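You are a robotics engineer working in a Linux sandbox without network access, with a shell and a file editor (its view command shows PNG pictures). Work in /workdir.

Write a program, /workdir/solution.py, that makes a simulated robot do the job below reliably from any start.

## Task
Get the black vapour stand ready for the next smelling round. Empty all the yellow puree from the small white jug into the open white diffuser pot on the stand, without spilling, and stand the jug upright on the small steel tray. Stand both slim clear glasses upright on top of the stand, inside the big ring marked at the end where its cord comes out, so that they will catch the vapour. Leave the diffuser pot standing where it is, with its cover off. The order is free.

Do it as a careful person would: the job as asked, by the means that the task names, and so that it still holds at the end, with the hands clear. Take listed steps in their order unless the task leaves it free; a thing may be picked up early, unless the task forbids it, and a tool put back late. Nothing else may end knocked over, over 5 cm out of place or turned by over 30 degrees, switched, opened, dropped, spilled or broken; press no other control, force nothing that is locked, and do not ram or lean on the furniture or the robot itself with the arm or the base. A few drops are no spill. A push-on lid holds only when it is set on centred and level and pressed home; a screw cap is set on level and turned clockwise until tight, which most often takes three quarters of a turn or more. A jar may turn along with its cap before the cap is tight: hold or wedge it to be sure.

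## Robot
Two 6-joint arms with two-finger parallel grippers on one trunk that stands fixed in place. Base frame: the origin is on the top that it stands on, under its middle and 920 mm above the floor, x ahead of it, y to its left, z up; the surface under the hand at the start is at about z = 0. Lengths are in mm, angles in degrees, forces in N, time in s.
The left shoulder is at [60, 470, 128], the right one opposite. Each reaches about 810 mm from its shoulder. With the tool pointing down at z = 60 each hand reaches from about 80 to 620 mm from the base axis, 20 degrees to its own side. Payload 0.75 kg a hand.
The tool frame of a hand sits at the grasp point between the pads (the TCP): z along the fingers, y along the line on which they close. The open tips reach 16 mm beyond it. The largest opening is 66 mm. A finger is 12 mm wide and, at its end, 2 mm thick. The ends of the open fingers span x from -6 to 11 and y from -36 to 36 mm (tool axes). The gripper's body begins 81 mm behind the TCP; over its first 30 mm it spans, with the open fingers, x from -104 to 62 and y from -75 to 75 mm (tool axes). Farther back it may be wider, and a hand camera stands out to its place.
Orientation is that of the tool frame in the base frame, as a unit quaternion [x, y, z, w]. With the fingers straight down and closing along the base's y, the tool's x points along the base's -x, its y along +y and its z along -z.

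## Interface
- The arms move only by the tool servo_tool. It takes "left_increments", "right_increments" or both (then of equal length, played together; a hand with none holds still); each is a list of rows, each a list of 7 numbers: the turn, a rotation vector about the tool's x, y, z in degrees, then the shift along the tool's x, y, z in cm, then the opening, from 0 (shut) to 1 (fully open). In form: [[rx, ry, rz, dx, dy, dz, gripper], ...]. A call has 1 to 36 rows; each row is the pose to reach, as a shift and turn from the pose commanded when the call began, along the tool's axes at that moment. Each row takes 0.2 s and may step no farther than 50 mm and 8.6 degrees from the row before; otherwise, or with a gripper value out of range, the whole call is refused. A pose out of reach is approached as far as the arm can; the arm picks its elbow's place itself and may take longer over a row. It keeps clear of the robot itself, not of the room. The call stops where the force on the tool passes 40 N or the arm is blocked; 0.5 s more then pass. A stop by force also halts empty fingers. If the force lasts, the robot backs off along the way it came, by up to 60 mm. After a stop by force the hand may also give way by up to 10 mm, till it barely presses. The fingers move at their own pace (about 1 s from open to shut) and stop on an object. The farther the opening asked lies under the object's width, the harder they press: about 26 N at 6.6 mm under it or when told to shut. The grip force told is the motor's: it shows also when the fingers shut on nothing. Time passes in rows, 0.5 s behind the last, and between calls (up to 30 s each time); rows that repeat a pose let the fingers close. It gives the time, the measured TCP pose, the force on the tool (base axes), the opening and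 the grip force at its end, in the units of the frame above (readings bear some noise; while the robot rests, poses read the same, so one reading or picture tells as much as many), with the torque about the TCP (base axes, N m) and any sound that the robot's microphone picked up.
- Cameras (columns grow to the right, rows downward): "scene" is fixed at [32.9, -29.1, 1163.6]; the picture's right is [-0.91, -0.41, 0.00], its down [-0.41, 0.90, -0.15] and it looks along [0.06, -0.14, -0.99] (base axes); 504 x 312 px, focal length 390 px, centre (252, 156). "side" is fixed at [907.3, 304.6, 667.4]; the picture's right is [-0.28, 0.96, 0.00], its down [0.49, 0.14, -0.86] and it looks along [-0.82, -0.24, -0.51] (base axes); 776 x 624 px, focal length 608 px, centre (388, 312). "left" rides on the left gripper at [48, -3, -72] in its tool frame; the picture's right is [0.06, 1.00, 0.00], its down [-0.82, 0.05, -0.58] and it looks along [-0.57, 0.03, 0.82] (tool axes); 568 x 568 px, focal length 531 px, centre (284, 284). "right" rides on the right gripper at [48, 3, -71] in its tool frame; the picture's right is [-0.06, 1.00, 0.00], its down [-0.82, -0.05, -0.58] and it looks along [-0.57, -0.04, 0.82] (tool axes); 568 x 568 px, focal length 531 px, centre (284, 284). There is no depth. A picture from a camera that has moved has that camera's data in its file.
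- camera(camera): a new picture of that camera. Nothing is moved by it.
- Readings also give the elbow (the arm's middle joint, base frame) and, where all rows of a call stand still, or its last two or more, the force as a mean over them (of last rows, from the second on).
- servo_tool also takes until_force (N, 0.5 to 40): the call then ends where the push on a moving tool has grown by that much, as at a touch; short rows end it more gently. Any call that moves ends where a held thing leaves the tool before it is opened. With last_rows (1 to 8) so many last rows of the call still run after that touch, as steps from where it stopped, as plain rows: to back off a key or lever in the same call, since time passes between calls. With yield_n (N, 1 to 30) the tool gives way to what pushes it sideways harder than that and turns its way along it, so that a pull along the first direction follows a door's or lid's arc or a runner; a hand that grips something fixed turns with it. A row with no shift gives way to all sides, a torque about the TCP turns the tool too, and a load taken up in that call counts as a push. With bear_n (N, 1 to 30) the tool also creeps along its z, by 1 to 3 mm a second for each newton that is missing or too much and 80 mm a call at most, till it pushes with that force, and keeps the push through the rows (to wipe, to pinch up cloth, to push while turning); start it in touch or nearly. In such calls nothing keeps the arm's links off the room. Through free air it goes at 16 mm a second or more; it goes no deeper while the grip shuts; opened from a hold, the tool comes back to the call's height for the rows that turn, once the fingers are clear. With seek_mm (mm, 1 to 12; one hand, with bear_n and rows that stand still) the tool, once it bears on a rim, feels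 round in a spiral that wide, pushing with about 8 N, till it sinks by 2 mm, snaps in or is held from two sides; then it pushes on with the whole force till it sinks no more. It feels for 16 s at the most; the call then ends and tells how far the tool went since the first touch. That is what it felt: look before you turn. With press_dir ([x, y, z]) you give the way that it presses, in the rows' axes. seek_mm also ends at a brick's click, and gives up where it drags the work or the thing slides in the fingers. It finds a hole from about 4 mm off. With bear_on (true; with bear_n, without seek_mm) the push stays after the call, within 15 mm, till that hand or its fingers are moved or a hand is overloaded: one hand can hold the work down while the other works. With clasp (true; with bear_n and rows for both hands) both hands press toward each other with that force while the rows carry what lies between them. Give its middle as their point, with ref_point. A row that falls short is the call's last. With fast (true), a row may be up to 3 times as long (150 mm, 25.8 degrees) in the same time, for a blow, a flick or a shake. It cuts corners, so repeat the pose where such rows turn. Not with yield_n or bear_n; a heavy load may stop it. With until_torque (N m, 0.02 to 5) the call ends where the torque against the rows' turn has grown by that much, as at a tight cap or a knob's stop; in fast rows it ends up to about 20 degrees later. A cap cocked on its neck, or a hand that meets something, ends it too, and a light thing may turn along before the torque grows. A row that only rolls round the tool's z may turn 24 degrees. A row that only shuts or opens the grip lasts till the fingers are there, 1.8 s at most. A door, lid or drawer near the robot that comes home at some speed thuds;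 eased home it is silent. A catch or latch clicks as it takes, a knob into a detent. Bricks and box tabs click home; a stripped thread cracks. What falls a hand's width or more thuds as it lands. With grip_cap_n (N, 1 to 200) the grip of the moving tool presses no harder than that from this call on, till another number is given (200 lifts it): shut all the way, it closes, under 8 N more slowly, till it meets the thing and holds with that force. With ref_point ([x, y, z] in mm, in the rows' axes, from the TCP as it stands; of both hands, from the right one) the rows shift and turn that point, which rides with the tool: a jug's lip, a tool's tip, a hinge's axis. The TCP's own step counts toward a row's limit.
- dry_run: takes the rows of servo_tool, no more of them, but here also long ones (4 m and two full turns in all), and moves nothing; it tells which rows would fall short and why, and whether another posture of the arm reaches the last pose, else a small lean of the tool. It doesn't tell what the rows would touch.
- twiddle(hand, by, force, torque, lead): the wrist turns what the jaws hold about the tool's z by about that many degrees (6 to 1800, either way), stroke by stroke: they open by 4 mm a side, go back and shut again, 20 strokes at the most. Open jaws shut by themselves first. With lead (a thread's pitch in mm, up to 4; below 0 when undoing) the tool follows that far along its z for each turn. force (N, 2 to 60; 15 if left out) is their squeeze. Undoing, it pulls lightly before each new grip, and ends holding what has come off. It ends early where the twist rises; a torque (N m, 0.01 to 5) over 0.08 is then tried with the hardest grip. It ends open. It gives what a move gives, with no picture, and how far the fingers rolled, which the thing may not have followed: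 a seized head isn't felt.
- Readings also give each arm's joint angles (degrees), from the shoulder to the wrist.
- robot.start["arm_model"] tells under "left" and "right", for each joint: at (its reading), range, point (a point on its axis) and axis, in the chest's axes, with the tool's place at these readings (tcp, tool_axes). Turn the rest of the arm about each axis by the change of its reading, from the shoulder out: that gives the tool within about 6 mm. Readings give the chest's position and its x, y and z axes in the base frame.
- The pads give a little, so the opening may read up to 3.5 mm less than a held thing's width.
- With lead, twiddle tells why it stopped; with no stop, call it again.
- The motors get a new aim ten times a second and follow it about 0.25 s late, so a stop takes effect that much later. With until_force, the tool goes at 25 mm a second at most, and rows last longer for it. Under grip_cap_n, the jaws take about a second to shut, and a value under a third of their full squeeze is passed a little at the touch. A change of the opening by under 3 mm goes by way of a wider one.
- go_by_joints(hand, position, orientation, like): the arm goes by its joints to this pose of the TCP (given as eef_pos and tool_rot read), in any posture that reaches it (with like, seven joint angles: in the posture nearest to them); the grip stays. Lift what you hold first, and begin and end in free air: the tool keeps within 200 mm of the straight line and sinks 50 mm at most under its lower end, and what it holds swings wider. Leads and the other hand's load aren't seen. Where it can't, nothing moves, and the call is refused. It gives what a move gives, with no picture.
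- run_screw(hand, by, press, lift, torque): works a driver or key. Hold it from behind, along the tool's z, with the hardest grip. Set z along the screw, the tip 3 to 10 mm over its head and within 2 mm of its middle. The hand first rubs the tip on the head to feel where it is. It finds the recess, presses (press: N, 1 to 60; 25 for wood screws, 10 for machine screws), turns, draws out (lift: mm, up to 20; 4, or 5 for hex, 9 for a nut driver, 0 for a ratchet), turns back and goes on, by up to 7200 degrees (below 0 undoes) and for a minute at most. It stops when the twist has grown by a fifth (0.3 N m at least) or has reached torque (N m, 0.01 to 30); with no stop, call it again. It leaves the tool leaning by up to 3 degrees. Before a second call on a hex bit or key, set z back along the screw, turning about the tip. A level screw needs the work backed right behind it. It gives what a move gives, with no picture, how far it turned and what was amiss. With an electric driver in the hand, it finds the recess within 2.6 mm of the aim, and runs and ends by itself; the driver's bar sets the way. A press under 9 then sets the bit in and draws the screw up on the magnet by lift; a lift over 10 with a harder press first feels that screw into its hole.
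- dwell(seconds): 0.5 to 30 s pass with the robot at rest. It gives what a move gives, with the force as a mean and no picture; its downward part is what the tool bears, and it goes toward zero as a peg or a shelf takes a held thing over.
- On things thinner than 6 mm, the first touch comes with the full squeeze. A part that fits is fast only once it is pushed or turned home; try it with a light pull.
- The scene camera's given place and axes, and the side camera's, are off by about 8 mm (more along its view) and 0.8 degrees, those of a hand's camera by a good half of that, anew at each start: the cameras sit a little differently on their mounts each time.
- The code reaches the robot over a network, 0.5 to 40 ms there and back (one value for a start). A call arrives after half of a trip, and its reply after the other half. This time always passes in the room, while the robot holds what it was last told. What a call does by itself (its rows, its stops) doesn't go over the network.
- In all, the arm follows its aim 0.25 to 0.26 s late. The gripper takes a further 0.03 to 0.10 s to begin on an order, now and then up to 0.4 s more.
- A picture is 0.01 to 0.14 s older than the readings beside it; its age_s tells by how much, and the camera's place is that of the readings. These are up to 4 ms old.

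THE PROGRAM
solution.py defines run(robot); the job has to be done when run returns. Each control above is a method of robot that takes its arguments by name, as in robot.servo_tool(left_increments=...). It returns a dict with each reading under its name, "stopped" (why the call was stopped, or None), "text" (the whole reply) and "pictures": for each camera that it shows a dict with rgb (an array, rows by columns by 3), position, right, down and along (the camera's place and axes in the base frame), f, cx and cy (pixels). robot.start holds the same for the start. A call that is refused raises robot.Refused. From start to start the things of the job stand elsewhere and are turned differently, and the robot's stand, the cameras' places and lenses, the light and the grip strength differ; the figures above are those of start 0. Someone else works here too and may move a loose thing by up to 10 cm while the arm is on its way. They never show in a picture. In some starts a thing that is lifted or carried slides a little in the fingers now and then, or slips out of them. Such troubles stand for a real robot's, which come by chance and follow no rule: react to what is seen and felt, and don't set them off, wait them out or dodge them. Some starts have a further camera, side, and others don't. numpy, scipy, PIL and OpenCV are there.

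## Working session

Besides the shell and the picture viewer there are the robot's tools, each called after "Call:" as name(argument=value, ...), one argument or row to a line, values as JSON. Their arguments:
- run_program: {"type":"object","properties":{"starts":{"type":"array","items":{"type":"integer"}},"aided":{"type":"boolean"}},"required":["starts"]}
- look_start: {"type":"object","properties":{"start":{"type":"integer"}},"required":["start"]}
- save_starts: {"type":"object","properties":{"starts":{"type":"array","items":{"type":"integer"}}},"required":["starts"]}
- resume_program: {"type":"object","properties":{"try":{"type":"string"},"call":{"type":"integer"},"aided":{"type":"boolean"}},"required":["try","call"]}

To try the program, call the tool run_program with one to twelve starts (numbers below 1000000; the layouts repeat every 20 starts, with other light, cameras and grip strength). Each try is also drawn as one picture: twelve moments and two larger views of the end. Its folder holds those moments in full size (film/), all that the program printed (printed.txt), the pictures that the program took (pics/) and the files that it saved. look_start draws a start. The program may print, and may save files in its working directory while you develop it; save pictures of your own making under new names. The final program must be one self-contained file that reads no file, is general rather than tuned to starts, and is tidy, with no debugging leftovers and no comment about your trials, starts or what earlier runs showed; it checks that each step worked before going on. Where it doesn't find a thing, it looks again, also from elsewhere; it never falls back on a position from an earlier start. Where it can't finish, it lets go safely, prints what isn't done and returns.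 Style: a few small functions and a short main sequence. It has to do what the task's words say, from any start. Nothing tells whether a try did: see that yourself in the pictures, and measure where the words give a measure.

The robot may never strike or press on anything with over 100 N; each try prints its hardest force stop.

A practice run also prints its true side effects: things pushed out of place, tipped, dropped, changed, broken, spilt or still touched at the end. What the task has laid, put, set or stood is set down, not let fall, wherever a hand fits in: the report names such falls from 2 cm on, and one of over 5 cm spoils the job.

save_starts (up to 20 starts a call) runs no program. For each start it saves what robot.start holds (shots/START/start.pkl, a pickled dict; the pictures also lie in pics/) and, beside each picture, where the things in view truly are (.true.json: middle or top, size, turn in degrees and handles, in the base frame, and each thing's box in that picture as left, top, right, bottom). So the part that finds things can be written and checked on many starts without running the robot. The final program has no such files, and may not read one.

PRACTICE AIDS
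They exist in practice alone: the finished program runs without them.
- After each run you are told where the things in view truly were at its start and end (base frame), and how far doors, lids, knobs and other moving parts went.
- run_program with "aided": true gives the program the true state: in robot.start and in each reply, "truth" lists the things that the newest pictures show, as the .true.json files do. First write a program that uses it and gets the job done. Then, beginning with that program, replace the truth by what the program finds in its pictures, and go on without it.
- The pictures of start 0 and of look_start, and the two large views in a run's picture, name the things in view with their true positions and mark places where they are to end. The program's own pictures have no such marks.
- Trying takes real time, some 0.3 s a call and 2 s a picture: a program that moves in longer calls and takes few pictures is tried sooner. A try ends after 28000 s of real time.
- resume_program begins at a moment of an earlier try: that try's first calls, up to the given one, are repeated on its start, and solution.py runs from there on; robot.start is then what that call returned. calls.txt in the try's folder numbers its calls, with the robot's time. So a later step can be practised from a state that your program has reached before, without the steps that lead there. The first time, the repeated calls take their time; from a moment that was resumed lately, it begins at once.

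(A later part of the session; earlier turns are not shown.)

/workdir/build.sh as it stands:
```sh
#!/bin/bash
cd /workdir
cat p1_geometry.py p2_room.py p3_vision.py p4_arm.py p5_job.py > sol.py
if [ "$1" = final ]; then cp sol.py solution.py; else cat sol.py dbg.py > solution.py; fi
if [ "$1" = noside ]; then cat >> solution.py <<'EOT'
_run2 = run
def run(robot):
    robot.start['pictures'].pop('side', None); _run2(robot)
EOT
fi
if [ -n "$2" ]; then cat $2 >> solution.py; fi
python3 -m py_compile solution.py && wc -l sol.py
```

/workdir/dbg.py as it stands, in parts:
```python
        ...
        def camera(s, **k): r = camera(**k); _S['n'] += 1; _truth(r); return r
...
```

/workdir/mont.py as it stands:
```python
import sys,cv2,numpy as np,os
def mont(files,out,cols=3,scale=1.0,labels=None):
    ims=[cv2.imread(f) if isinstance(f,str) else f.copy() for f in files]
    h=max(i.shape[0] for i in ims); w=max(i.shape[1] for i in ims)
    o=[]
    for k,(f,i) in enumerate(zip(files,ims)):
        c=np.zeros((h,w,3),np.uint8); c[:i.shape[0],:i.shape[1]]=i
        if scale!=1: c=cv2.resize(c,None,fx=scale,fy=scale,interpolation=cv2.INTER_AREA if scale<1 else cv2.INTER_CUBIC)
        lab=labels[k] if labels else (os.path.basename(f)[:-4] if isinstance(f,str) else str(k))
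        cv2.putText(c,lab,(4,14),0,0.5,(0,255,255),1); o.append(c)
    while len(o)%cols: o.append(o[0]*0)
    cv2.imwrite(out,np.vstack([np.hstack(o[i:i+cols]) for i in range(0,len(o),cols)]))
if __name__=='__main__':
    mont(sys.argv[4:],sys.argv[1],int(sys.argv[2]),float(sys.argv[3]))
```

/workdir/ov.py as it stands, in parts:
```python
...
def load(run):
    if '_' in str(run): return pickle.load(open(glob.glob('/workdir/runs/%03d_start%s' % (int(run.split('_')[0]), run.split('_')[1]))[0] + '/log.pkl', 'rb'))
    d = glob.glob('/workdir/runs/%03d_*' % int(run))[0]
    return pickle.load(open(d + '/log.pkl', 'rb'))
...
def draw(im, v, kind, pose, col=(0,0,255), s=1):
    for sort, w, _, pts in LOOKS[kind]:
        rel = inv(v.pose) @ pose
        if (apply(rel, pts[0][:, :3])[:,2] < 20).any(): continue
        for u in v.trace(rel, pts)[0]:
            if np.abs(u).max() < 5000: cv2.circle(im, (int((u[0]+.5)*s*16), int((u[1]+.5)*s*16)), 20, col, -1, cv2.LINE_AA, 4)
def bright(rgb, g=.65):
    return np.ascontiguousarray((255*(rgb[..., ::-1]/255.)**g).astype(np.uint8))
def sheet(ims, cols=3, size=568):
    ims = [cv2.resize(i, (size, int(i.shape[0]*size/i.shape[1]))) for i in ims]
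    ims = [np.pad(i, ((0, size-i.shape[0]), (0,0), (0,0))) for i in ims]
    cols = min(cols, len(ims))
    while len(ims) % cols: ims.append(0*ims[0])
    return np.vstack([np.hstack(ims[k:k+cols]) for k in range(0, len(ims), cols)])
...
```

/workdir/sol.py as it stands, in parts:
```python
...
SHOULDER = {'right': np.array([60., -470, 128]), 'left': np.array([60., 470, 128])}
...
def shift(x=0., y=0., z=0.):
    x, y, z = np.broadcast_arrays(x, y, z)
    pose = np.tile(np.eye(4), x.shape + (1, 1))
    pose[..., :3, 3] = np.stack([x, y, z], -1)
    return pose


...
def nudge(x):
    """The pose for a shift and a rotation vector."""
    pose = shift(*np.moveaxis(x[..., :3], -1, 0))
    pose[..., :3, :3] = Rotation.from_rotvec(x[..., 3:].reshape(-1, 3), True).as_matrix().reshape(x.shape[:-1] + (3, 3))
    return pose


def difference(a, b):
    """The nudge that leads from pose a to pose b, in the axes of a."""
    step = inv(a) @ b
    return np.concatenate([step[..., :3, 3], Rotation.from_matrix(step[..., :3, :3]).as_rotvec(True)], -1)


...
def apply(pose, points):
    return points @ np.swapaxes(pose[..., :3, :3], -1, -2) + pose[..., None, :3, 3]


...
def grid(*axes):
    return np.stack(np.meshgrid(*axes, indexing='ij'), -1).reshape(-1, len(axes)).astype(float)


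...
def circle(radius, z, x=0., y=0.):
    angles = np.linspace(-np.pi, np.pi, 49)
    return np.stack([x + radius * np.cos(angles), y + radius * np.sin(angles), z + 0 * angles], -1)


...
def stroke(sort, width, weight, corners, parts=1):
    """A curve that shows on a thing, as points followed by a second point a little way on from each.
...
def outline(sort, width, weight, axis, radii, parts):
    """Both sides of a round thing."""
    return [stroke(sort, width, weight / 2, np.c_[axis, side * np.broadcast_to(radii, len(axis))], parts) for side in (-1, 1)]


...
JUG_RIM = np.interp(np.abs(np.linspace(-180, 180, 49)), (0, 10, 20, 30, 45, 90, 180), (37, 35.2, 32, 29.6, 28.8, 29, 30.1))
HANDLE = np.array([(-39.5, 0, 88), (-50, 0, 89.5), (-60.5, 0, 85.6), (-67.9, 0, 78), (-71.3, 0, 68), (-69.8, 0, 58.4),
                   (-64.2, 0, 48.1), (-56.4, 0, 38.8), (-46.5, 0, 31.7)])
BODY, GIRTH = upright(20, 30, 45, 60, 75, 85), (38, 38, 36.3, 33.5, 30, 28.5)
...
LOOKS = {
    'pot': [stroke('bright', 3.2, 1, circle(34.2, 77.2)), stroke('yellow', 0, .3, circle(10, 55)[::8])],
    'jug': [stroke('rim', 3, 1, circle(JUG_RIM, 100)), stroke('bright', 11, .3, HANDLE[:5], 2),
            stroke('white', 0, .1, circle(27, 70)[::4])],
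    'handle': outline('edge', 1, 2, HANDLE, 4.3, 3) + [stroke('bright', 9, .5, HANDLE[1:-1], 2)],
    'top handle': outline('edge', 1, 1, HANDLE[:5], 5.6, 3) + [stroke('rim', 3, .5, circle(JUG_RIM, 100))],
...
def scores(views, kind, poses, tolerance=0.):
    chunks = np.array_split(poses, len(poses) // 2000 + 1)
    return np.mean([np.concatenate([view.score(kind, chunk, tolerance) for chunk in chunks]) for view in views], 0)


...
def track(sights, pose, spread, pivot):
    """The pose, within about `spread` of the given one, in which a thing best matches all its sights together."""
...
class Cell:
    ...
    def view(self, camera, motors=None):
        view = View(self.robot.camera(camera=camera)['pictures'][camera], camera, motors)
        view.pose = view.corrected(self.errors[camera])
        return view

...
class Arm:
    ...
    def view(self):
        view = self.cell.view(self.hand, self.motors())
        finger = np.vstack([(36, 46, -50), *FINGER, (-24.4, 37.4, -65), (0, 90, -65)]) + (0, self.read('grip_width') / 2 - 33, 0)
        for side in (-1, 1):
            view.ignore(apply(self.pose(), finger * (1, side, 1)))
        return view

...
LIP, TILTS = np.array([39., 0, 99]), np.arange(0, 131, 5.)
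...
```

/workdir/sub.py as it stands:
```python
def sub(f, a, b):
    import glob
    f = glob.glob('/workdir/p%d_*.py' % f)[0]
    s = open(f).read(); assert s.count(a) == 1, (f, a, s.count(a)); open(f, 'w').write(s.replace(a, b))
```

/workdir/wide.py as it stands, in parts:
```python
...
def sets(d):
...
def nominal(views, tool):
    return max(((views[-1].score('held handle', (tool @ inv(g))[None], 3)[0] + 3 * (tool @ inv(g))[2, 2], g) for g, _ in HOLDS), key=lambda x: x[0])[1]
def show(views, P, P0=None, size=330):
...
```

View /workdir/v/a.png

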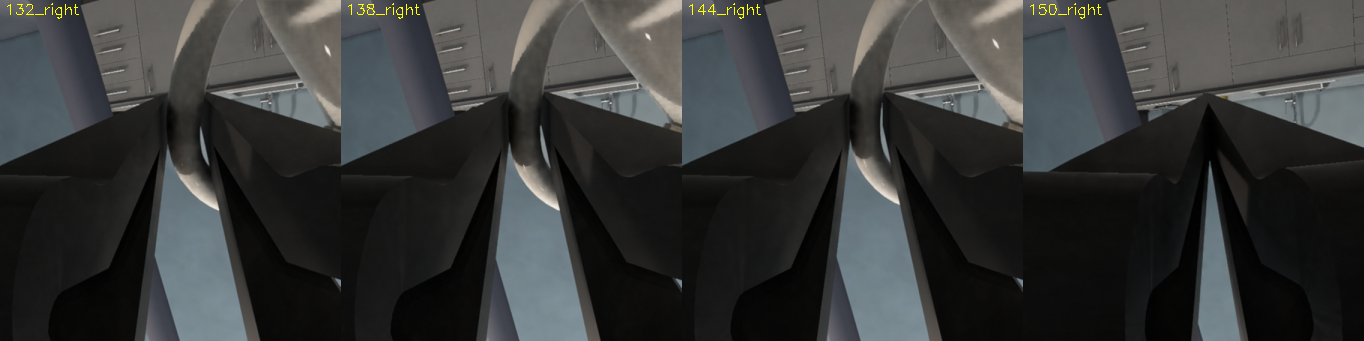

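```bash
cd /workdir && cat > solution.py <<'E'
import numpy as np
def run(robot):
    r = robot.start
    print({k: np.round(v, 2).tolist() for k, v in r.items() if k.startswith('right_') or k == 'time'})
    robot.camera(camera='right')
E
grep -h -A3 "jaws w" runs/025_start*/printed.txt | grep -E "jaws w (9|1[0-9])\." | head; grep -h INHAND runs/025_start*/printed.txt | cut -c1-120 | head -30
```

```text
  118  160 #84     jaws w 12.4 f 33.2
  231  274 #175      jaws w 10.5 f 33.0
  129  168 #94     jaws w 11.4 f 30.0
  154  189 #115      jaws w 10.3 f 29.0
  186  222 #137     jaws w 9.8 f 29.2
  123  164 #87      INHAND [-1.5 -4.1 -3.1 17.1 47.   6.3] told [ 4.6 -0.6  0.3] w 9.5
  123  166 #89      INHAND [-2.4 -4.1 -3.5 16.  46.1  6. ] told [ 3.7 -0.5 -0.2] w 9.5
  130  174 #95       INHAND [-2.2  0.2 -3.4 16.5 50.9  6.4] told [ 0.4  1.9 -1.7] w 9.4
  130  179 #98        INHAND [-3.4 -0.5 -3.5 15.7 51.   5.9] told [-0.8  1.2 -1.9] w 9.4
  130  180 #99        INHAND [-3.4 -0.5 -3.5 15.2 51.5  6.6] told [-0.8  1.2 -1.9] w 9.4
  137  187 #106       INHAND [-3.6  0.4 -4.5 15.2 51.1  4.9] told [-6.5  2.7 -5.5] w 9.2
  137  189 #108       INHAND [-2.9  1.  -4.1 15.9 51.7  5.3] told [-5.8  3.2 -5. ] w 9.2
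  144  197 #115       INHAND [-4.   0.2 -4.7 14.  50.9  4.9] told [-9.2  1.8 -6.7] w 9.2
  168  236 #130       INHAND [-2.1  0.1 -3.7 16.6 51.6  5.9] told [ 0.1  2.  -2.4] w 9.1
  173  245 #135       INHAND [-0.9 -2.4 -5.9 17.4 49.6  3.5] told [-5.1  2.5 -7.4] w 9.2
  173  246 #136       INHAND [-0.9 -2.4 -5.9 17.2 48.6  3.5] told [-5.1  2.5 -7.4] w 9.2
  173  247 #137       INHAND [ 0.  -2.5 -5.5 18.2 48.5  3.9] told [-4.2  2.4 -7.1] w 9.2
  264  310 #197      INHAND [  3.5   3.8  -4.2  18.5 -49.7  -1. ] told [-2.1 18.9 -9.6] w 8.2
  264  311 #198      INHAND [  3.6   2.9  -4.6  17.5 -49.7  -1.3] told [ -2.   17.9 -10. ] w 8.2
  276  326 #208       INHAND [  3.7   3.4  -4.8  17.9 -49.8  -4. ] told [ 1.2 13.2 -3.9] w 7.9
  276  327 #209       INHAND [  3.7   3.4  -4.8  18.9 -49.8  -3.8] told [ 1.2 13.2 -3.9] w 7.9
  276  330 #211        INHAND [  4.6   3.4  -4.6  20.  -48.9  -4. ] told [ 2.1 13.2 -3.6] w 7.9
  285  341 #222       INHAND [  4.1   3.3  -5.6  19.3 -49.6  -4. ] told [12.3 13.2 -2.8] w 7.8
  287  347 #226       INHAND [  5.4   3.2  -5.4  20.1 -49.8  -4.1] told [17.7 11.  -2.3] w 7.8
  287  348 #227       INHAND [  4.9   4.   -5.4  20.4 -49.6  -3.2] told [17.2 11.9 -2.4] w 7.8
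  310  386 #241       INHAND [  3.1   3.3  -4.2  18.5 -49.7  -3.7] told [ 0.3 14.4 -3.1] w 7.8
  313  390 #244       INHAND [  3.1   1.2  -5.4  18.1 -50.8  -5.9] told [-5.9 12.5 -7.7] w 7.8
  313  391 #245       INHAND [  3.1   1.2  -5.4  19.2 -51.7  -6.1] told [-5.9 12.5 -7.7] w 7.8
  133  173 #97      INHAND [ -0.3   2.8  -8.   15.3 -49.1   3.3] told [-3.8  0.9 -9.9] w 9.1
  133  174 #99      INHAND [ -1.2   2.8  -8.5  14.5 -49.1   2.9] told [ -4.7   0.9 -10.5] w 9.1
  140  183 #104       INHAND [ -1.3   2.9  -7.   15.6 -48.1   3.7] told [ 2.2 -6.5 -6.5] w 9.0
  140  184 #105       INHAND [ -1.3   2.9  -7.   15.1 -47.9   4.5] told [ 2.2 -6.5 -6.5] w 9.0
  140  185 #106       INHAND [ -0.4   3.   -6.5  15.  -48.9   4.7] told [ 3.1 -6.3 -6. ] w 9.0
  149  198 #117       INHAND [ -0.6   3.2  -7.2  15.8 -48.    3.3] told [ -5.5  -0.2 -11.1] w 9.1
  149  199 #118       INHAND [ -1.3   3.8  -7.6  14.8 -47.3   3.9] told [ -6.2   0.4 -11.5] w 9.1
```

Call:
resume_program(
  try="029_start212",
  call=110,
  aided=false,
)

```text
start 212: the program ran to its end; ended at 154 s after 1 calls; force stops 0; side effects: milk jug is still touched; picture: runs/038_start212/film.png
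truly, at the start (base frame, mm): milk jug middle [99.0, -167.0, 50.0], turned 73.0 degrees; mist diffuser middle [244.0, 140.0, 114.0], turned -37.0 degrees; catch tray top [253.0, -181.0, 4.0], turned 176.0 degrees; aroma glass middle [67.0, 86.0, 49.0], turned -72.0 degrees; second vapour ring top [296.0, 123.0, 75.0], turned -90.0 degrees; aroma glass middle [137.0, 297.0, 49.0], turned 103.0 degrees; black photo camera middle [275.0, -468.0, 56.0], turned -165.0 degrees; diffuser cover middle [480.0, 430.0, 52.0], turned -90.0 degrees; black vapour stand middle [296.0, 230.0, 43.0], turned -90.0 degrees; water test tube middle [591.0, 459.0, 54.0], turned -92.0 degrees; pear juice test tube middle [592.0, 487.0, 54.0], turned -92.0 degrees; water test tube middle [590.0, 432.0, 54.0], turned -92.0 degrees; water test tube middle [606.0, -451.0, 54.0], turned -91.0 degrees; pencil middle [280.0, 725.0, 4.0], turned -2.0 degrees; water test tube middle [607.0, -424.0, 54.0], turned -91.0 degrees; black vapour stand cord middle [456.0, -386.0, -48.0]
truly, at the end (base frame, mm): milk jug middle [350.0, 98.0, 233.0], turned -22.0 degrees; mist diffuser middle [244.0, 140.0, 114.0], turned -37.0 degrees; catch tray top [253.0, -181.0, 4.0], turned 176.0 degrees; aroma glass middle [67.0, 86.0, 49.0], turned -72.0 degrees; second vapour ring top [296.0, 123.0, 75.0], turned -90.0 degrees; aroma glass middle [137.0, 297.0, 49.0], turned 103.0 degrees; lime syrup test tube middle [586.0, 54.0, 54.0], turned 91.0 degrees; black vapour stand middle [296.0, 230.0, 43.0], turned -90.0 degrees; lime syrup test tube middle [587.0, 26.0, 54.0], turned 91.0 degrees; pencil middle [475.0, 200.0, 4.0], turned -86.0 degrees; cherry juice test tube middle [587.0, -1.0, 54.0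], turned 91.0 degrees; water test tube middle [609.0, 54.0, 54.0], turned 91.0 degrees; water test tube middle [610.0, 27.0, 54.0], turned 91.0 degrees; black tasting cup middle [584.0, 197.0, 50.0], turned -90.0 degrees; pear juice test tube middle [610.0, -1.0, 54.0], turned 91.0 degrees; test tube rack middle [598.0, 28.0, 39.0], turned 91.0 degrees
{'time': 154.3, 'right_eef_pos': [400.2, 80.6, 254.1], 'right_tool_rot': [-0.49, 0.72, 0.3, 0.4], 'right_wrist_force': [-12.6, -16.2, -6.9], 'right_wrist_torque': [-0.3, 0.1, 0.19], 'right_grip_width': 9.4, 'right_grasp_force': 32.9, 'right_joint angles': [53.7, 24.8, 0.0, 69.5, 30.7, 30.1, -33.5], 'right_elbow': [165.5, -324.7, 376.5]}
```

```bash
cd /workdir && python3 - <<'E'
import cv2,numpy as np
from mont import mont
fs=['runs/033_start212/pics/126_right.png']+['runs/029_start212/pics/%d_right.png'%k for k in (124,131,146,150,172)]+['runs/029_start212/pics/116_right.png']
for f in fs:
    g=cv2.GaussianBlur(cv2.imread(f),(0,0),1).astype(float); out=[]
    for y in (440,480):
        b=g[y,:,0]-g[y,:,2]; xs=np.flatnonzero(b>12); out.append((xs.min(),xs.max(),xs.max()-xs.min()) if len(xs) else None)
    print(f,out)
ims=[(255*(cv2.imread(f)/255.)**.6).astype(np.uint8) for f in fs[:2]]
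mont(ims,'v/a.png',2,1.5)
E
grep -h -E "INHAND" runs/0[0-2]*/printed.txt | awk '{print $NF}' | sort -n | awk '{b=int($1); c[b]++} END{for(k in c) print k, c[k]}' | sort -n
```

```text
runs/033_start212/pics/126_right.png [(np.int64(258), np.int64(385), np.int64(127)), (np.int64(252), np.int64(394), np.int64(142))]
runs/029_start212/pics/124_right.png [(np.int64(259), np.int64(382), np.int64(123)), (np.int64(256), np.int64(391), np.int64(135))]
runs/029_start212/pics/131_right.png [(np.int64(259), np.int64(381), np.int64(122)), (np.int64(254), np.int64(389), np.int64(135))]
runs/029_start212/pics/146_right.png [(np.int64(280), np.int64(374), np.int64(94)), (np.int64(291), np.int64(567), np.int64(276))]
runs/029_start212/pics/150_right.png [(np.int64(279), np.int64(355), np.int64(76)), (np.int64(316), np.int64(388), np.int64(72))]
runs/029_start212/pics/172_right.png [(np.int64(341), np.int64(379), np.int64(38)), (np.int64(261), np.int64(567), np.int64(306))]
runs/029_start212/pics/116_right.png [(np.int64(204), np.int64(476), np.int64(272)), (np.int64(159), np.int64(489), np.int64(330))]
7 9
8 13
9 24
```

View /workdir/v/a.png

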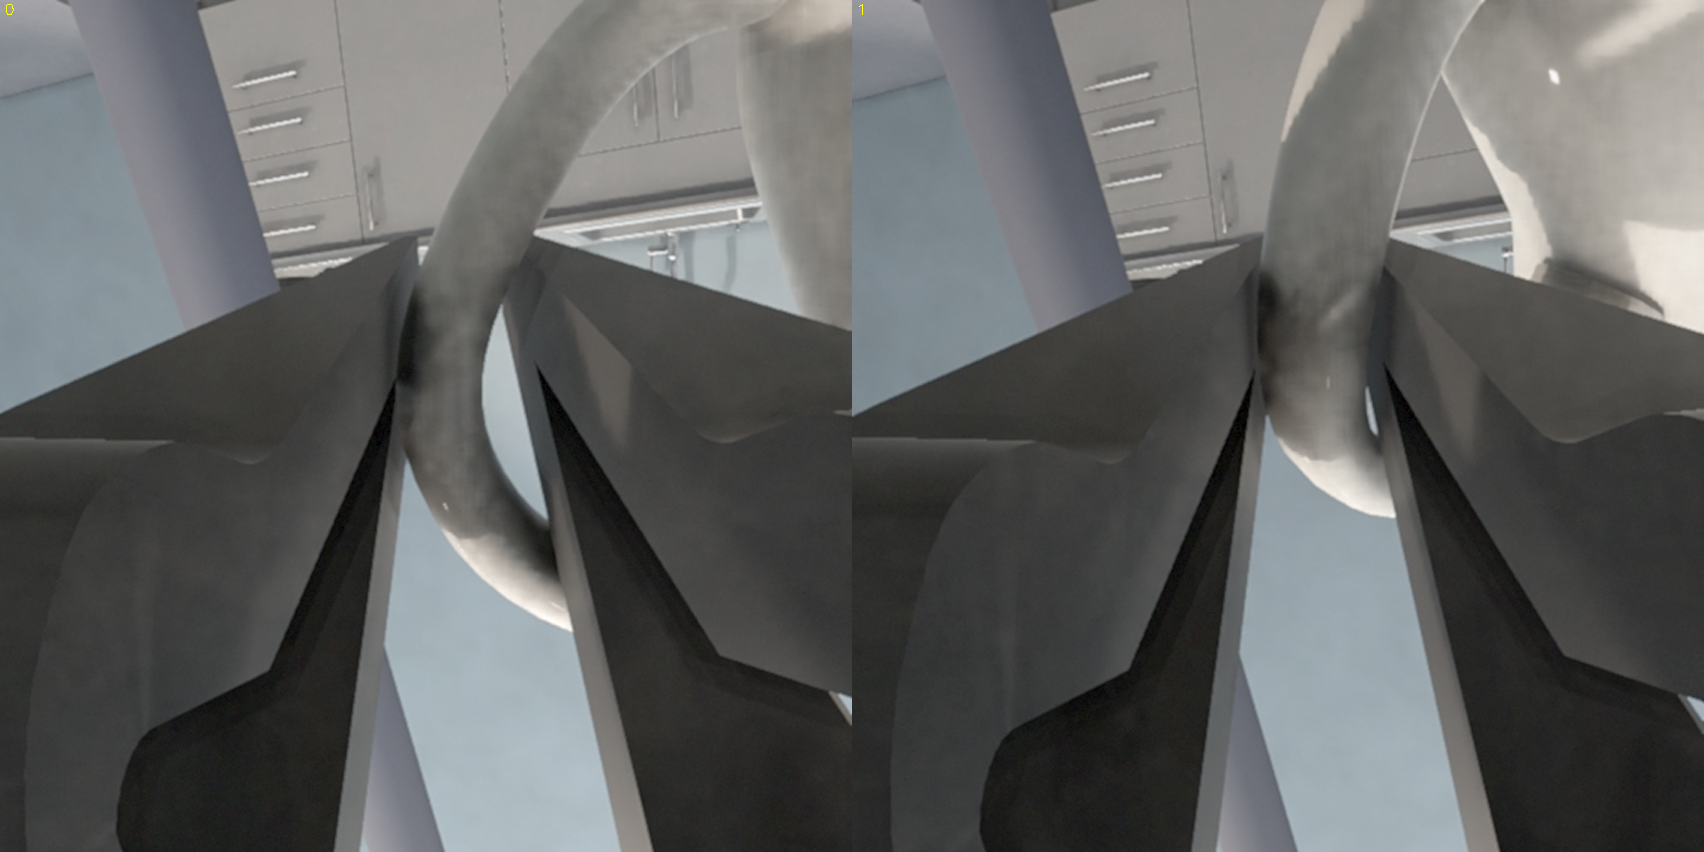

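```bash
cd /workdir && cat > t33.py <<'E'
from wide import *
import sol
S = list(sets('runs/029_start212')); grip = nominal(*S[0]); ims = []
pivot = shift(*grip[:3, 3])
class Rel:
    def __init__(s, v, tool, tool0): s.v, s.T = v, tool @ inv(tool0)
    def score(s, kind, poses, tol): return s.v.score(kind, s.T @ poses, tol)
LOOKS['held jug'] = [stroke('rim', 3, 1, circle(JUG_RIM, 100)), stroke('bright', 11, .4, HANDLE, 2), *outline('edge', 2, .8, BODY, GIRTH, 2),
    stroke('white', 0, .3, circle(18, 30)[::8]), stroke('white', 0, .3, circle(14, 70)[::8])]
LOOKS['held handle'] = outline('edge', 1, 2, HANDLE[1:], 4.9, 4) + outline('edge', 1, 1.5, BODY, GIRTH, 4)
tool0 = S[0][1]; pose = tool0 @ inv(grip)
W = [(Rel(v, tool, tool0), 'held handle' if v.camera in SHOULDER else 'held jug') for views, tool in S for v in views]
seen = tool0 @ inv(np.load('g212.npy'))
for _ in range(3):
    seen = track(W, seen, np.array([4, 4, 4, 7, 7, 7.]), pivot)
    print('swing', difference(pose @ pivot, seen @ pivot), 'tilt', np.degrees(np.arccos(seen[2, 2])), sum(v.score(k, seen[None], .5)[0] for v, k in W))
g = inv(seen) @ tool0
print('grip point', g[:3, 3], 'nominal', grip[:3, 3]); print((g[:3, :3] * 100))
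for views, tool in S:
    P = tool @ inv(g)
    print(' '.join('%.2f' % v.score('held handle' if v.camera in SHOULDER else 'held jug', P[None], .5)[0] for v in views))
    ims += show(views, P)
cv2.imwrite('v/ov.png', sheet(ims, 6, 310)); np.save('g212b.npy', g)
E
python3 t33.py
```

```text
swing [ -3.  -1.   7.  39.  36. -31.] tilt 50.60037249608097 3.4047508570357303
swing [ -3.  -1.   6.  39.  34. -30.] tilt 49.160020508724116 3.2507663104611937
swing [ -4.  -1.   7.  39.  35. -31.] tilt 50.12858144200503 3.4121652204188764
grip point [-64.  -4.  59.] nominal [-71.  -4.  62.]
[[ 47.  70.  53.]
 [ -5.  63. -78.]
 [-88.  34.  33.]]
0.55 0.04 0.22
0.38 0.13 0.22
0.00 0.34 0.23
0.10 0.50 0.24
0.26 0.03 0.17
```

View /workdir/v/ov.png

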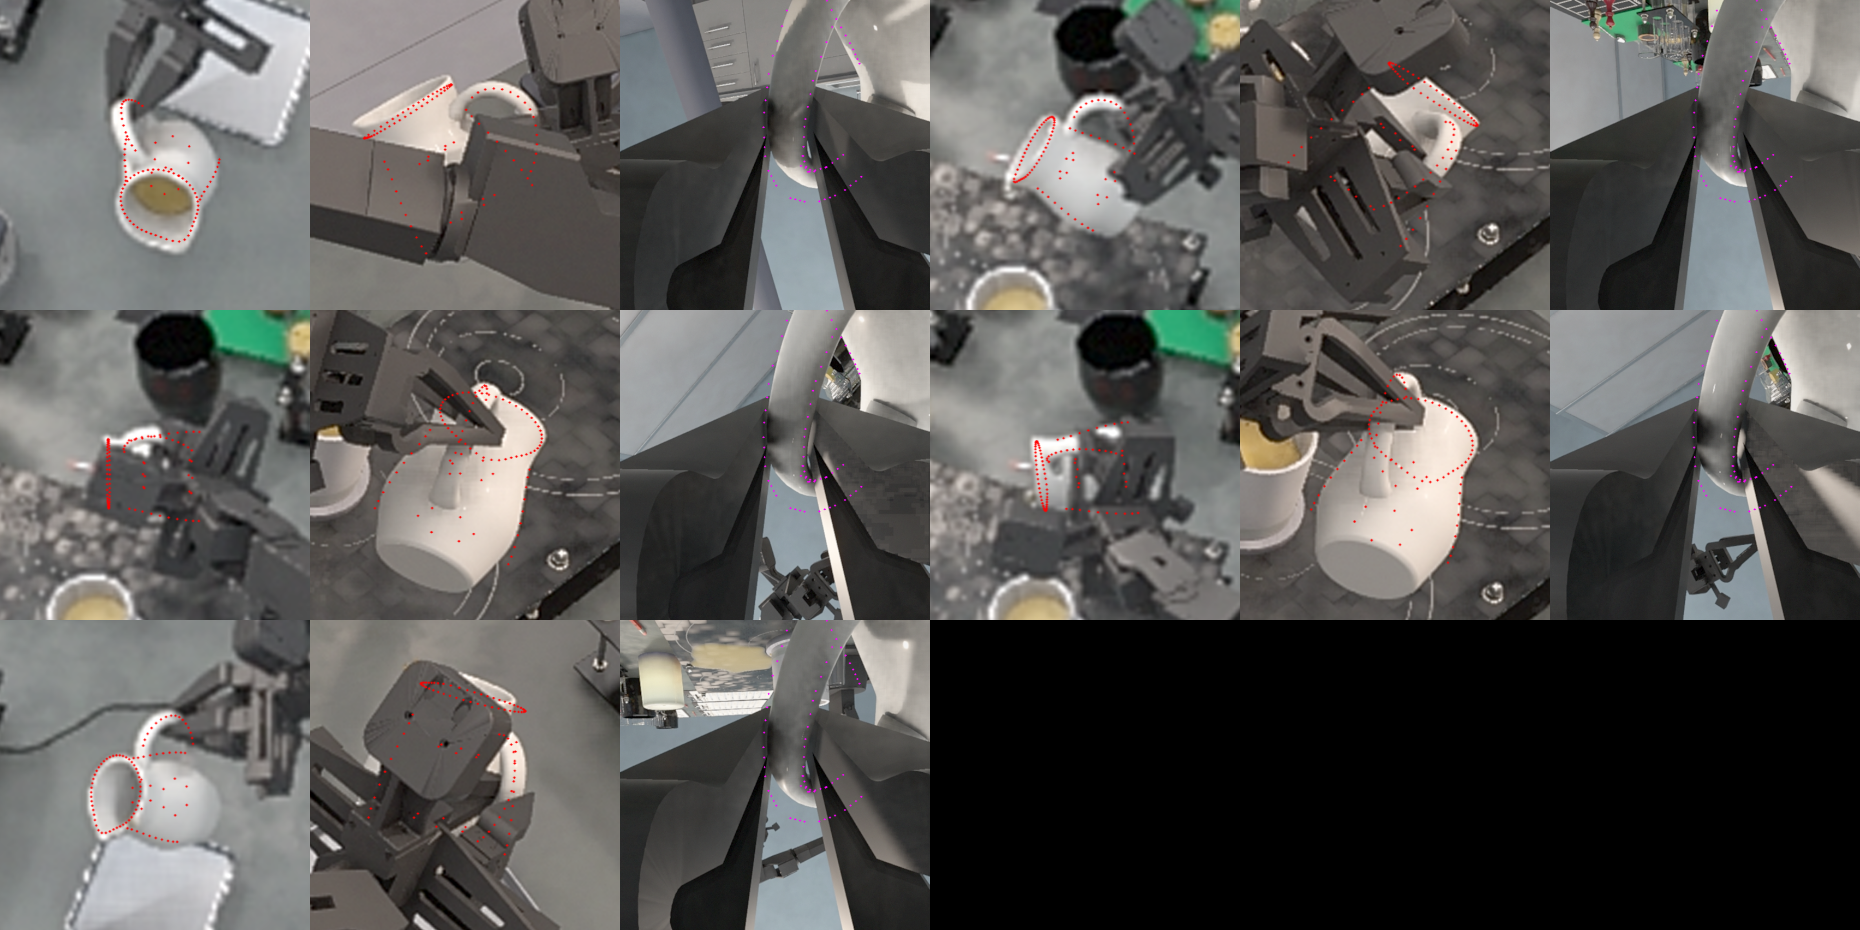

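```bash
cd /workdir && cat > t34.py <<'E'
from wide import *
np.set_printoptions(precision=2)
V = sys.argv[1]
if V >= 'b':
    LOOKS['held jug'] = [stroke('rim', 3, 1, circle(JUG_RIM, 100)), stroke('bright', 11, .3, HANDLE[:6], 2), *outline('edge', 2, .7, BODY, GIRTH, 2),
        stroke('white', 0, .25, circle(22, 28)[::8]), stroke('white', 0, .25, circle(16, 70)[::8])]
SP = np.array([1.5, 3, 6, 12, 6, 6])
def total(W, P): return sum(v.score(k, P[None], 1)[0] for v, k in W)
def ang(A, B): return norm(difference(A, B)[3:])
def both(W, pose, pivot):
    near = track(W, pose, SP, pivot)
    poses = pose @ pivot @ nudge(grid([0], [0], [0], *[range(-60, 61, 6)] * 3)) @ inv(pivot)
    far = track(W, poses[scores([v for v, _ in W[:-1]], 'held jug', poses, 5).argmax()], np.array([4, 4, 5, 6, 6, 6.]), pivot)
    return near, far
rng = np.random.default_rng(1); out = []
for d in sorted(glob.glob('runs/02[6-9]_*')):
    try: S = list(sets(d))
    except FileNotFoundError: continue
    grip = nominal(*S[0]); swung = d.endswith('212')
    for k, (views, tool) in enumerate(S[:5]):
        if V.endswith('1'): views = [views[0], views[-1]]
        W = [(v, 'held jug') for v in views[:-1]] + [(views[-1], 'held handle')]
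        pivot = shift(*grip[:3, 3]); pose = tool @ inv(grip)
        if swung: true, wrong, fa = tool @ inv(np.load('g212b.npy')), pose, (0, 0)
        else:
            near, far = both(W, pose, pivot); true = pose; fa = total(W, far) - total(W, near), ang(near, far)
            r = rng.normal(size=3); r *= rng.uniform(30, 55) / norm(r); wrong = pose @ pivot @ nudge(np.r_[rng.normal(0, 2, 3), r]) @ inv(pivot)
        near, far = both(W, wrong, pivot)
        out.append((int(d[-3:]), k, *fa, total(W, far) - total(W, near), ang(true, near), ang(true, far), max(v.score(l, near[None], .5)[0] for v, l in W), max(v.score(l, far[None], .5)[0] for v, l in W)))
        for v in views: v.maps.clear()
out = np.array(out); np.save('v/t34_%s.npy' % V, out)
print(V, 'false alarm margins', np.sort(out[out[:, 3] > 18, 2])[::-1][:6], 'of', (out[:, 3] > 18).sum())
for k in range(5):
    o = out[out[:, 1] == k]; pick = np.where(o[:, 4] > .1, o[:, 6], o[:, 5])
    print(' set', k, 'ok', (pick < 15).sum(), '/', len(o), 'errs', pick[pick >= 15].round(), 'best score there', np.where(o[:, 4] > .1, o[:, 8], o[:, 7])[pick >= 15])
print(out[out[:, 0] == 212][:, 4:])
E
(OMP_NUM_THREADS=1 timeout 560 python3 t34.py a > v/r1.txt &  OMP_NUM_THREADS=1 timeout 560 python3 t34.py b > v/r2.txt; wait); cat v/r1.txt v/r2.txt
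```

```text
a false alarm margins [ 0.14  0.06 -0.09 -0.14 -0.18 -0.19] of 10
 set 0 ok 15 / 15 errs [] best score there []
 set 1 ok 13 / 15 errs [20. 49.] best score there [0.51 0.28]
 set 2 ok 9 / 15 errs [16. 69. 26. 64. 59. 59.] best score there [0.49 0.32 0.4  0.31 0.38 0.21]
 set 3 ok 9 / 15 errs [46. 31. 61. 48. 16. 59.] best score there [0.38 0.33 0.35 0.42 0.52 0.25]
 set 4 ok 12 / 15 errs [51. 25. 19.] best score there [0.42 0.34 0.44]
[[  0.31  37.51   7.51   0.3    0.59]
 [ -0.09  49.2   26.34   0.28   0.35]
 [ -0.08  58.53 135.26   0.21   0.18]
 [ -0.18  59.37 157.02   0.25   0.33]
 [  0.28  36.95  18.84   0.34   0.44]]
b false alarm margins [ 0.2   0.03 -0.11 -0.13 -0.14 -0.17] of 10
 set 0 ok 15 / 15 errs [] best score there []
 set 1 ok 13 / 15 errs [15. 44.] best score there [0.52 0.35]
 set 2 ok 10 / 15 errs [51. 16. 36. 28. 59.] best score there [0.45 0.42 0.38 0.32 0.25]
 set 3 ok 10 / 15 errs [46. 56. 88. 17. 20.] best score there [0.39 0.4  0.47 0.46 0.33]
 set 4 ok 11 / 15 errs [47. 33. 28. 19.] best score there [0.4  0.45 0.34 0.53]
[[ 0.43 59.71  7.22  0.26  0.59]
 [-0.03 44.41 24.65  0.35  0.45]
 [ 0.07 58.75 20.29  0.25  0.26]
 [ 0.16 47.51 19.52  0.34  0.33]
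 [ 0.23 37.67 19.37  0.41  0.53]]
```

```bash
cd /workdir && cat > t35.py <<'E'
from wide import *
SP = np.array([1.5, 3, 6, 12, 6, 6]); ims = []
for d, k in [('026_start200', 0), ('026_start203', 2), ('027_start205', 2), ('028_start208', 3), ('029_start215', 0), ('027_start207', 3)]:
    S = list(sets('runs/' + d)); grip = nominal(*S[0]); views, tool = S[k]; v = views[-1]
    pivot = shift(*grip[:3, 3]); pose = tool @ inv(grip)
    P = track([(v, 'held handle')], pose, SP, pivot)
    print(d, k, '%.2f' % v.score('held handle', P[None], .5)[0], difference(pose @ pivot, P @ pivot))
    im = bright(v.rgb); im[v.clear < .5] //= 2; draw(im, v, 'held handle', P, (255, 0, 255)); ims.append(im)
cv2.imwrite('v/ov.png', sheet(ims, 3, 568))
E
python3 t35.py
```

```text
026_start200 0 0.43 [-2. -2. -1. -3.  2.  1.]
026_start203 2 0.46 [-1.  1. -1. -3. -2.  2.]
027_start205 2 0.50 [-2.  1. -2.  8.  4.  2.]
028_start208 3 0.48 [-2.  0.  1. 10.  2.  3.]
029_start215 0 0.54 [ -2.  -1.  -4. -11.   0.  -2.]
027_start207 3 0.47 [-2.  0. -1.  7.  0.  2.]
```

View /workdir/v/ov.png

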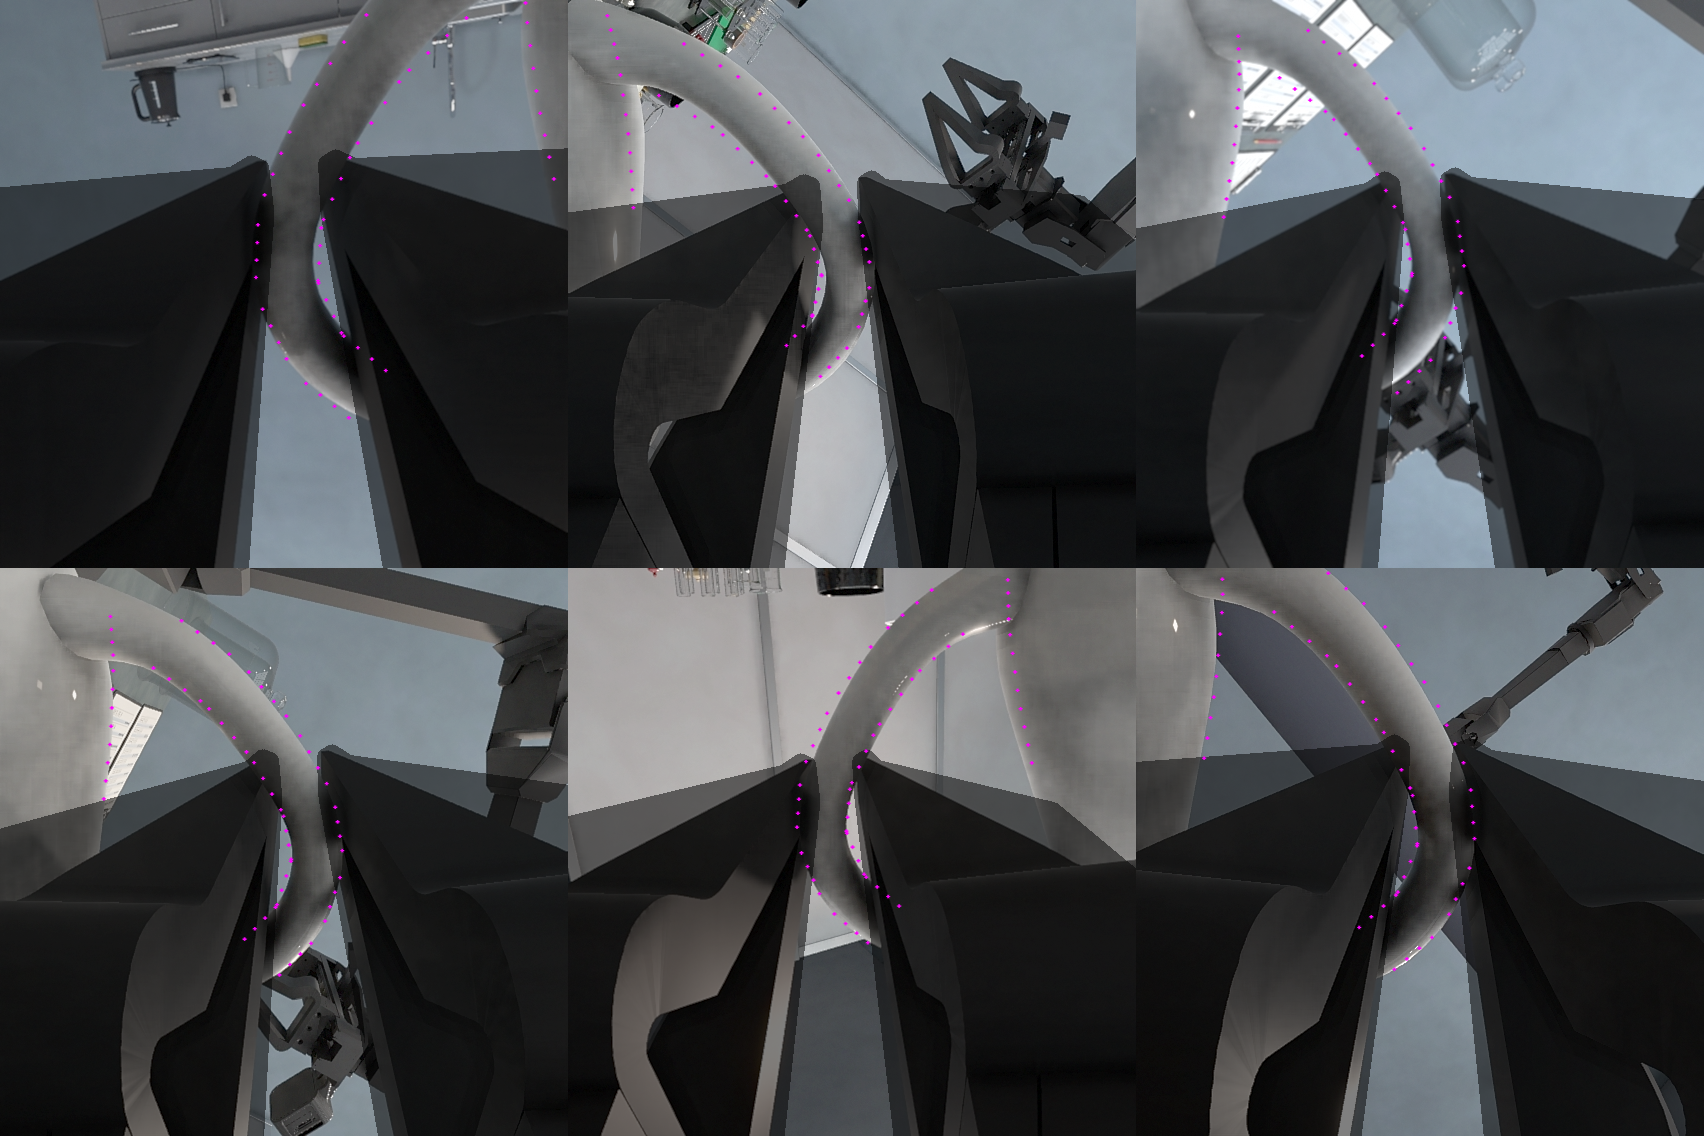

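```bash
cd /workdir && cat > t36.py <<'E'
from wide import *
np.set_printoptions(precision=2)
SP = np.array([1.5, 3, 6, 12, 6, 6]); rng = np.random.default_rng(1)
variants = {'4.3': LOOKS['held handle'], '3.9': outline('edge', 1, 2, HANDLE[2:], 3.9, 4) + outline('edge', 1, 1, BODY[:4], GIRTH[:4], 4),
  '3.9b': outline('edge', 1, 2, HANDLE[2:], 3.9, 4) + outline('edge', 1, 2, BODY[1:4], GIRTH[1:4], 5),
  '3.9c': outline('edge', 2, 2, HANDLE[2:], 3.9, 4) + outline('edge', 2, 2, BODY[1:4], GIRTH[1:4], 5)}
variants = {k: variants[k] for k in sys.argv[1:]}
res = {k: ([], [], []) for k in variants}
for d in sorted(glob.glob('runs/02[6-9]_*')):
    try: S = list(sets(d))
    except FileNotFoundError: continue
    grip = nominal(*S[0]); swung = d.endswith('212')
    for k, (views, tool) in enumerate(S[:5]):
        v = views[-1]; pivot = shift(*grip[:3, 3]); pose = tool @ inv(grip)
        r = rng.normal(size=3); r *= rng.uniform(30, 55) / norm(r); wrong = pose @ pivot @ nudge(np.r_[rng.normal(0, 2, 3), r]) @ inv(pivot)
        for name, look in variants.items():
            LOOKS['held handle'] = look
            f = lambda P: v.score('held handle', track([(v, 'held handle')], P, SP, pivot)[None], .5)[0]
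            res[name][1 if swung else 0].append(f(pose))
            if not swung: res[name][2].append(f(wrong))
        v.maps.clear()
for name, (a, b, c) in res.items(): print(name, 'normal', np.sort(a)[:8], '%.2f' % np.median(a), 'swung', np.array(b), 'wrong', np.percentile(c, (50, 75, 90, 97)))
E
(OMP_NUM_THREADS=1 timeout 560 python3 t36.py 4.3 3.9 > v/r1.txt &  OMP_NUM_THREADS=1 timeout 560 python3 t36.py 3.9b 3.9c > v/r2.txt; wait); cat v/r1.txt v/r2.txt
```

```text
4.3 normal [0.41 0.42 0.42 0.42 0.42 0.43 0.43 0.43] 0.47 swung [0.22 0.28 0.26 0.18 0.31] wrong [0.41 0.45 0.48 0.49]
3.9 normal [0.4  0.42 0.44 0.44 0.45 0.45 0.45 0.45] 0.48 swung [0.25 0.33 0.29 0.27 0.33] wrong [0.42 0.46 0.49 0.5 ]
3.9b normal [0.4  0.43 0.43 0.43 0.43 0.44 0.44 0.45] 0.49 swung [0.21 0.31 0.21 0.21 0.24] wrong [0.38 0.42 0.46 0.5 ]
3.9c normal [0.39 0.41 0.41 0.41 0.41 0.42 0.42 0.43] 0.47 swung [0.23 0.32 0.26 0.37 0.31] wrong [0.38 0.44 0.47 0.51]
```

```bash
cd /workdir && cat sub.py && python3 - <<'E'
from sub import sub
sub(3, """    'held handle': outline('edge', 1, 2, HANDLE[2:], 4.3, 4) + outline('edge', 1, 1, BODY[:4], GIRTH[:4], 4),""",
       """    'held handle': outline('edge', 1, 2, HANDLE[2:], 3.9, 4) + outline('edge', 1, 2, BODY[1:4], GIRTH[1:4], 5),""")
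sub(3, '''def search(views, kind, spots, count=4''', '''def track_glass(view, pose, pivot):
    """The pose of a held glass, or None if it does not show."""
    seen = track([(view, 'glass')], pose, np.array([2, 1, 9, .7, 1, .7]), pivot)
    return seen if view.score('glass', seen[None], .5) > .33 else None


def track_jug(fixed, close, pose, pivot):
    """The pose of the held jug, near the given one or swung far about the pivot, or None if it does not show."""
    sights = [(view, 'held jug') for view in fixed] + [(close, 'held handle')]
    swings = pose @ pivot @ nudge(grid([0], [0], [0], *[range(-60, 61, 6)] * 3)) @ inv(pivot)
    near = track(sights, pose, np.array([1.5, 3, 6, 12, 6, 6]), pivot)
    far = track(sights, swings[scores(fixed, 'held jug', swings, 5).argmax()], np.array([4., 4, 5, 6, 6, 6]), pivot)
    near_marks, far_marks = np.transpose([view.score(kind, np.stack([near, far]), .5) for view, kind in sights])
    if far_marks[:-1].max() > .42 and far_marks.sum() > near_marks.sum() + .2:
        return far
    return near if near_marks[:-1].max() > .45 or near_marks[-1] > .33 else None


def search(views, kind, spots, count=4''')
E
./build.sh debug; cat > t37.py <<'E'
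from wide import *
np.set_printoptions(precision=2)
V = sys.argv[1]
def ang(A, B): return -1 if B is None else norm(difference(A, B)[3:])
def lip(A, B): return -1 if B is None else norm(apply(A, LIP[None]) - apply(B, LIP[None]))
rng = np.random.default_rng(1); out = []
for d in sorted(glob.glob('runs/02[6-9]_*')):
    try: S = list(sets(d))
    except FileNotFoundError: continue
    grip = grip0 = nominal(*S[0]); swung = d.endswith('212')
    for k, (views, tool) in enumerate(S[:5]):
        if V == '1': views = [views[0], views[-1]]
        pivot = shift(*grip[:3, 3]); pose = tool @ inv(grip)
        if swung: true, wrong, a, l = tool @ inv(np.load('g212b.npy')), pose, 0, 0
        else:
            seen = track_jug(views[:-1], views[-1], pose, pivot); true = tool @ inv(grip0); a, l = ang(true, seen), lip(pose, seen)
            if seen is not None: grip = inv(seen) @ tool
            r = rng.normal(size=3); r *= rng.uniform(30, 55) / norm(r); wrong = true @ pivot @ nudge(np.r_[rng.normal(0, 2, 3), r]) @ inv(pivot)
        seen = track_jug(views[:-1], views[-1], wrong, pivot)
        out.append((int(d[-3:]), k, a, l, ang(true, seen), ang(wrong, seen)))
        for v in views: v.maps.clear()
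out = np.array(out); np.save('v/t37_%s.npy' % V, out)
print('cams', V)
for k in range(5):
    o = out[out[:, 1] == k]; e = o[:, 4]
    print(' set', k, 'normal: unseen', (o[:, 2] < 0).sum(), 'worst angles', np.sort(o[:, 2])[-3:].round(), 'lip steps', np.sort(o[:, 3])[-3:].round(), '| wrong start: ok', ((e >= 0) & (e < 17)).sum(), 'unseen', (e < 0).sum(), 'bad', e[e >= 17].round(), 'moved', o[e >= 17, 5].round())
print(out[out[:, 0] == 212][:, 4])
E
(OMP_NUM_THREADS=1 timeout 570 python3 t37.py 2 > v/r1.txt &  OMP_NUM_THREADS=1 timeout 570 python3 t37.py 1 > v/r2.txt; wait); cat v/r1.txt v/r2.txt
```

```text
def sub(f, a, b):
    import glob
    f = glob.glob('/workdir/p%d_*.py' % f)[0]
    s = open(f).read(); assert s.count(a) == 1, (f, a, s.count(a)); open(f, 'w').write(s.replace(a, b))
1307 sol.py
cams 2
 set 0 normal: unseen 0 worst angles [8. 9. 9.] lip steps [ 9. 10. 18.] | wrong start: ok 15 unseen 0 bad [] moved []
 set 1 normal: unseen 0 worst angles [12. 13. 15.] lip steps [ 9. 14. 31.] | wrong start: ok 13 unseen 1 bad [44.] moved [26.]
 set 2 normal: unseen 0 worst angles [10. 14. 16.] lip steps [17. 17. 18.] | wrong start: ok 9 unseen 3 bad [49. 48. 31.] moved [17. 16. 18.]
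 set 3 normal: unseen 0 worst angles [12. 14. 15.] lip steps [9. 9. 9.] | wrong start: ok 8 unseen 6 bad [50.] moved [12.]
 set 4 normal: unseen 0 worst angles [12. 13. 14.] lip steps [16. 16. 33.] | wrong start: ok 12 unseen 1 bad [62. 19.] moved [10. 52.]
[ 6.33 43.53 -1.   -1.   18.51]
cams 1
 set 0 normal: unseen 0 worst angles [ 9.  9. 10.] lip steps [10. 15. 18.] | wrong start: ok 14 unseen 0 bad [23.] moved [32.]
 set 1 normal: unseen 0 worst angles [10. 13. 14.] lip steps [11. 13. 14.] | wrong start: ok 12 unseen 3 bad [] moved []
 set 2 normal: unseen 0 worst angles [12. 12. 15.] lip steps [12. 17. 21.] | wrong start: ok 4 unseen 8 bad [24. 52. 42.] moved [43. 19. 14.]
 set 3 normal: unseen 0 worst angles [15. 15. 21.] lip steps [10. 14. 15.] | wrong start: ok 2 unseen 8 bad [54. 43. 29. 55. 45.] moved [19. 20. 27.  7. 12.]
 set 4 normal: unseen 0 worst angles [13. 13. 20.] lip steps [18. 21. 26.] | wrong start: ok 11 unseen 2 bad [51. 43.] moved [13. 16.]
[ 2.33 -1.   -1.   -1.   -1.  ]
```

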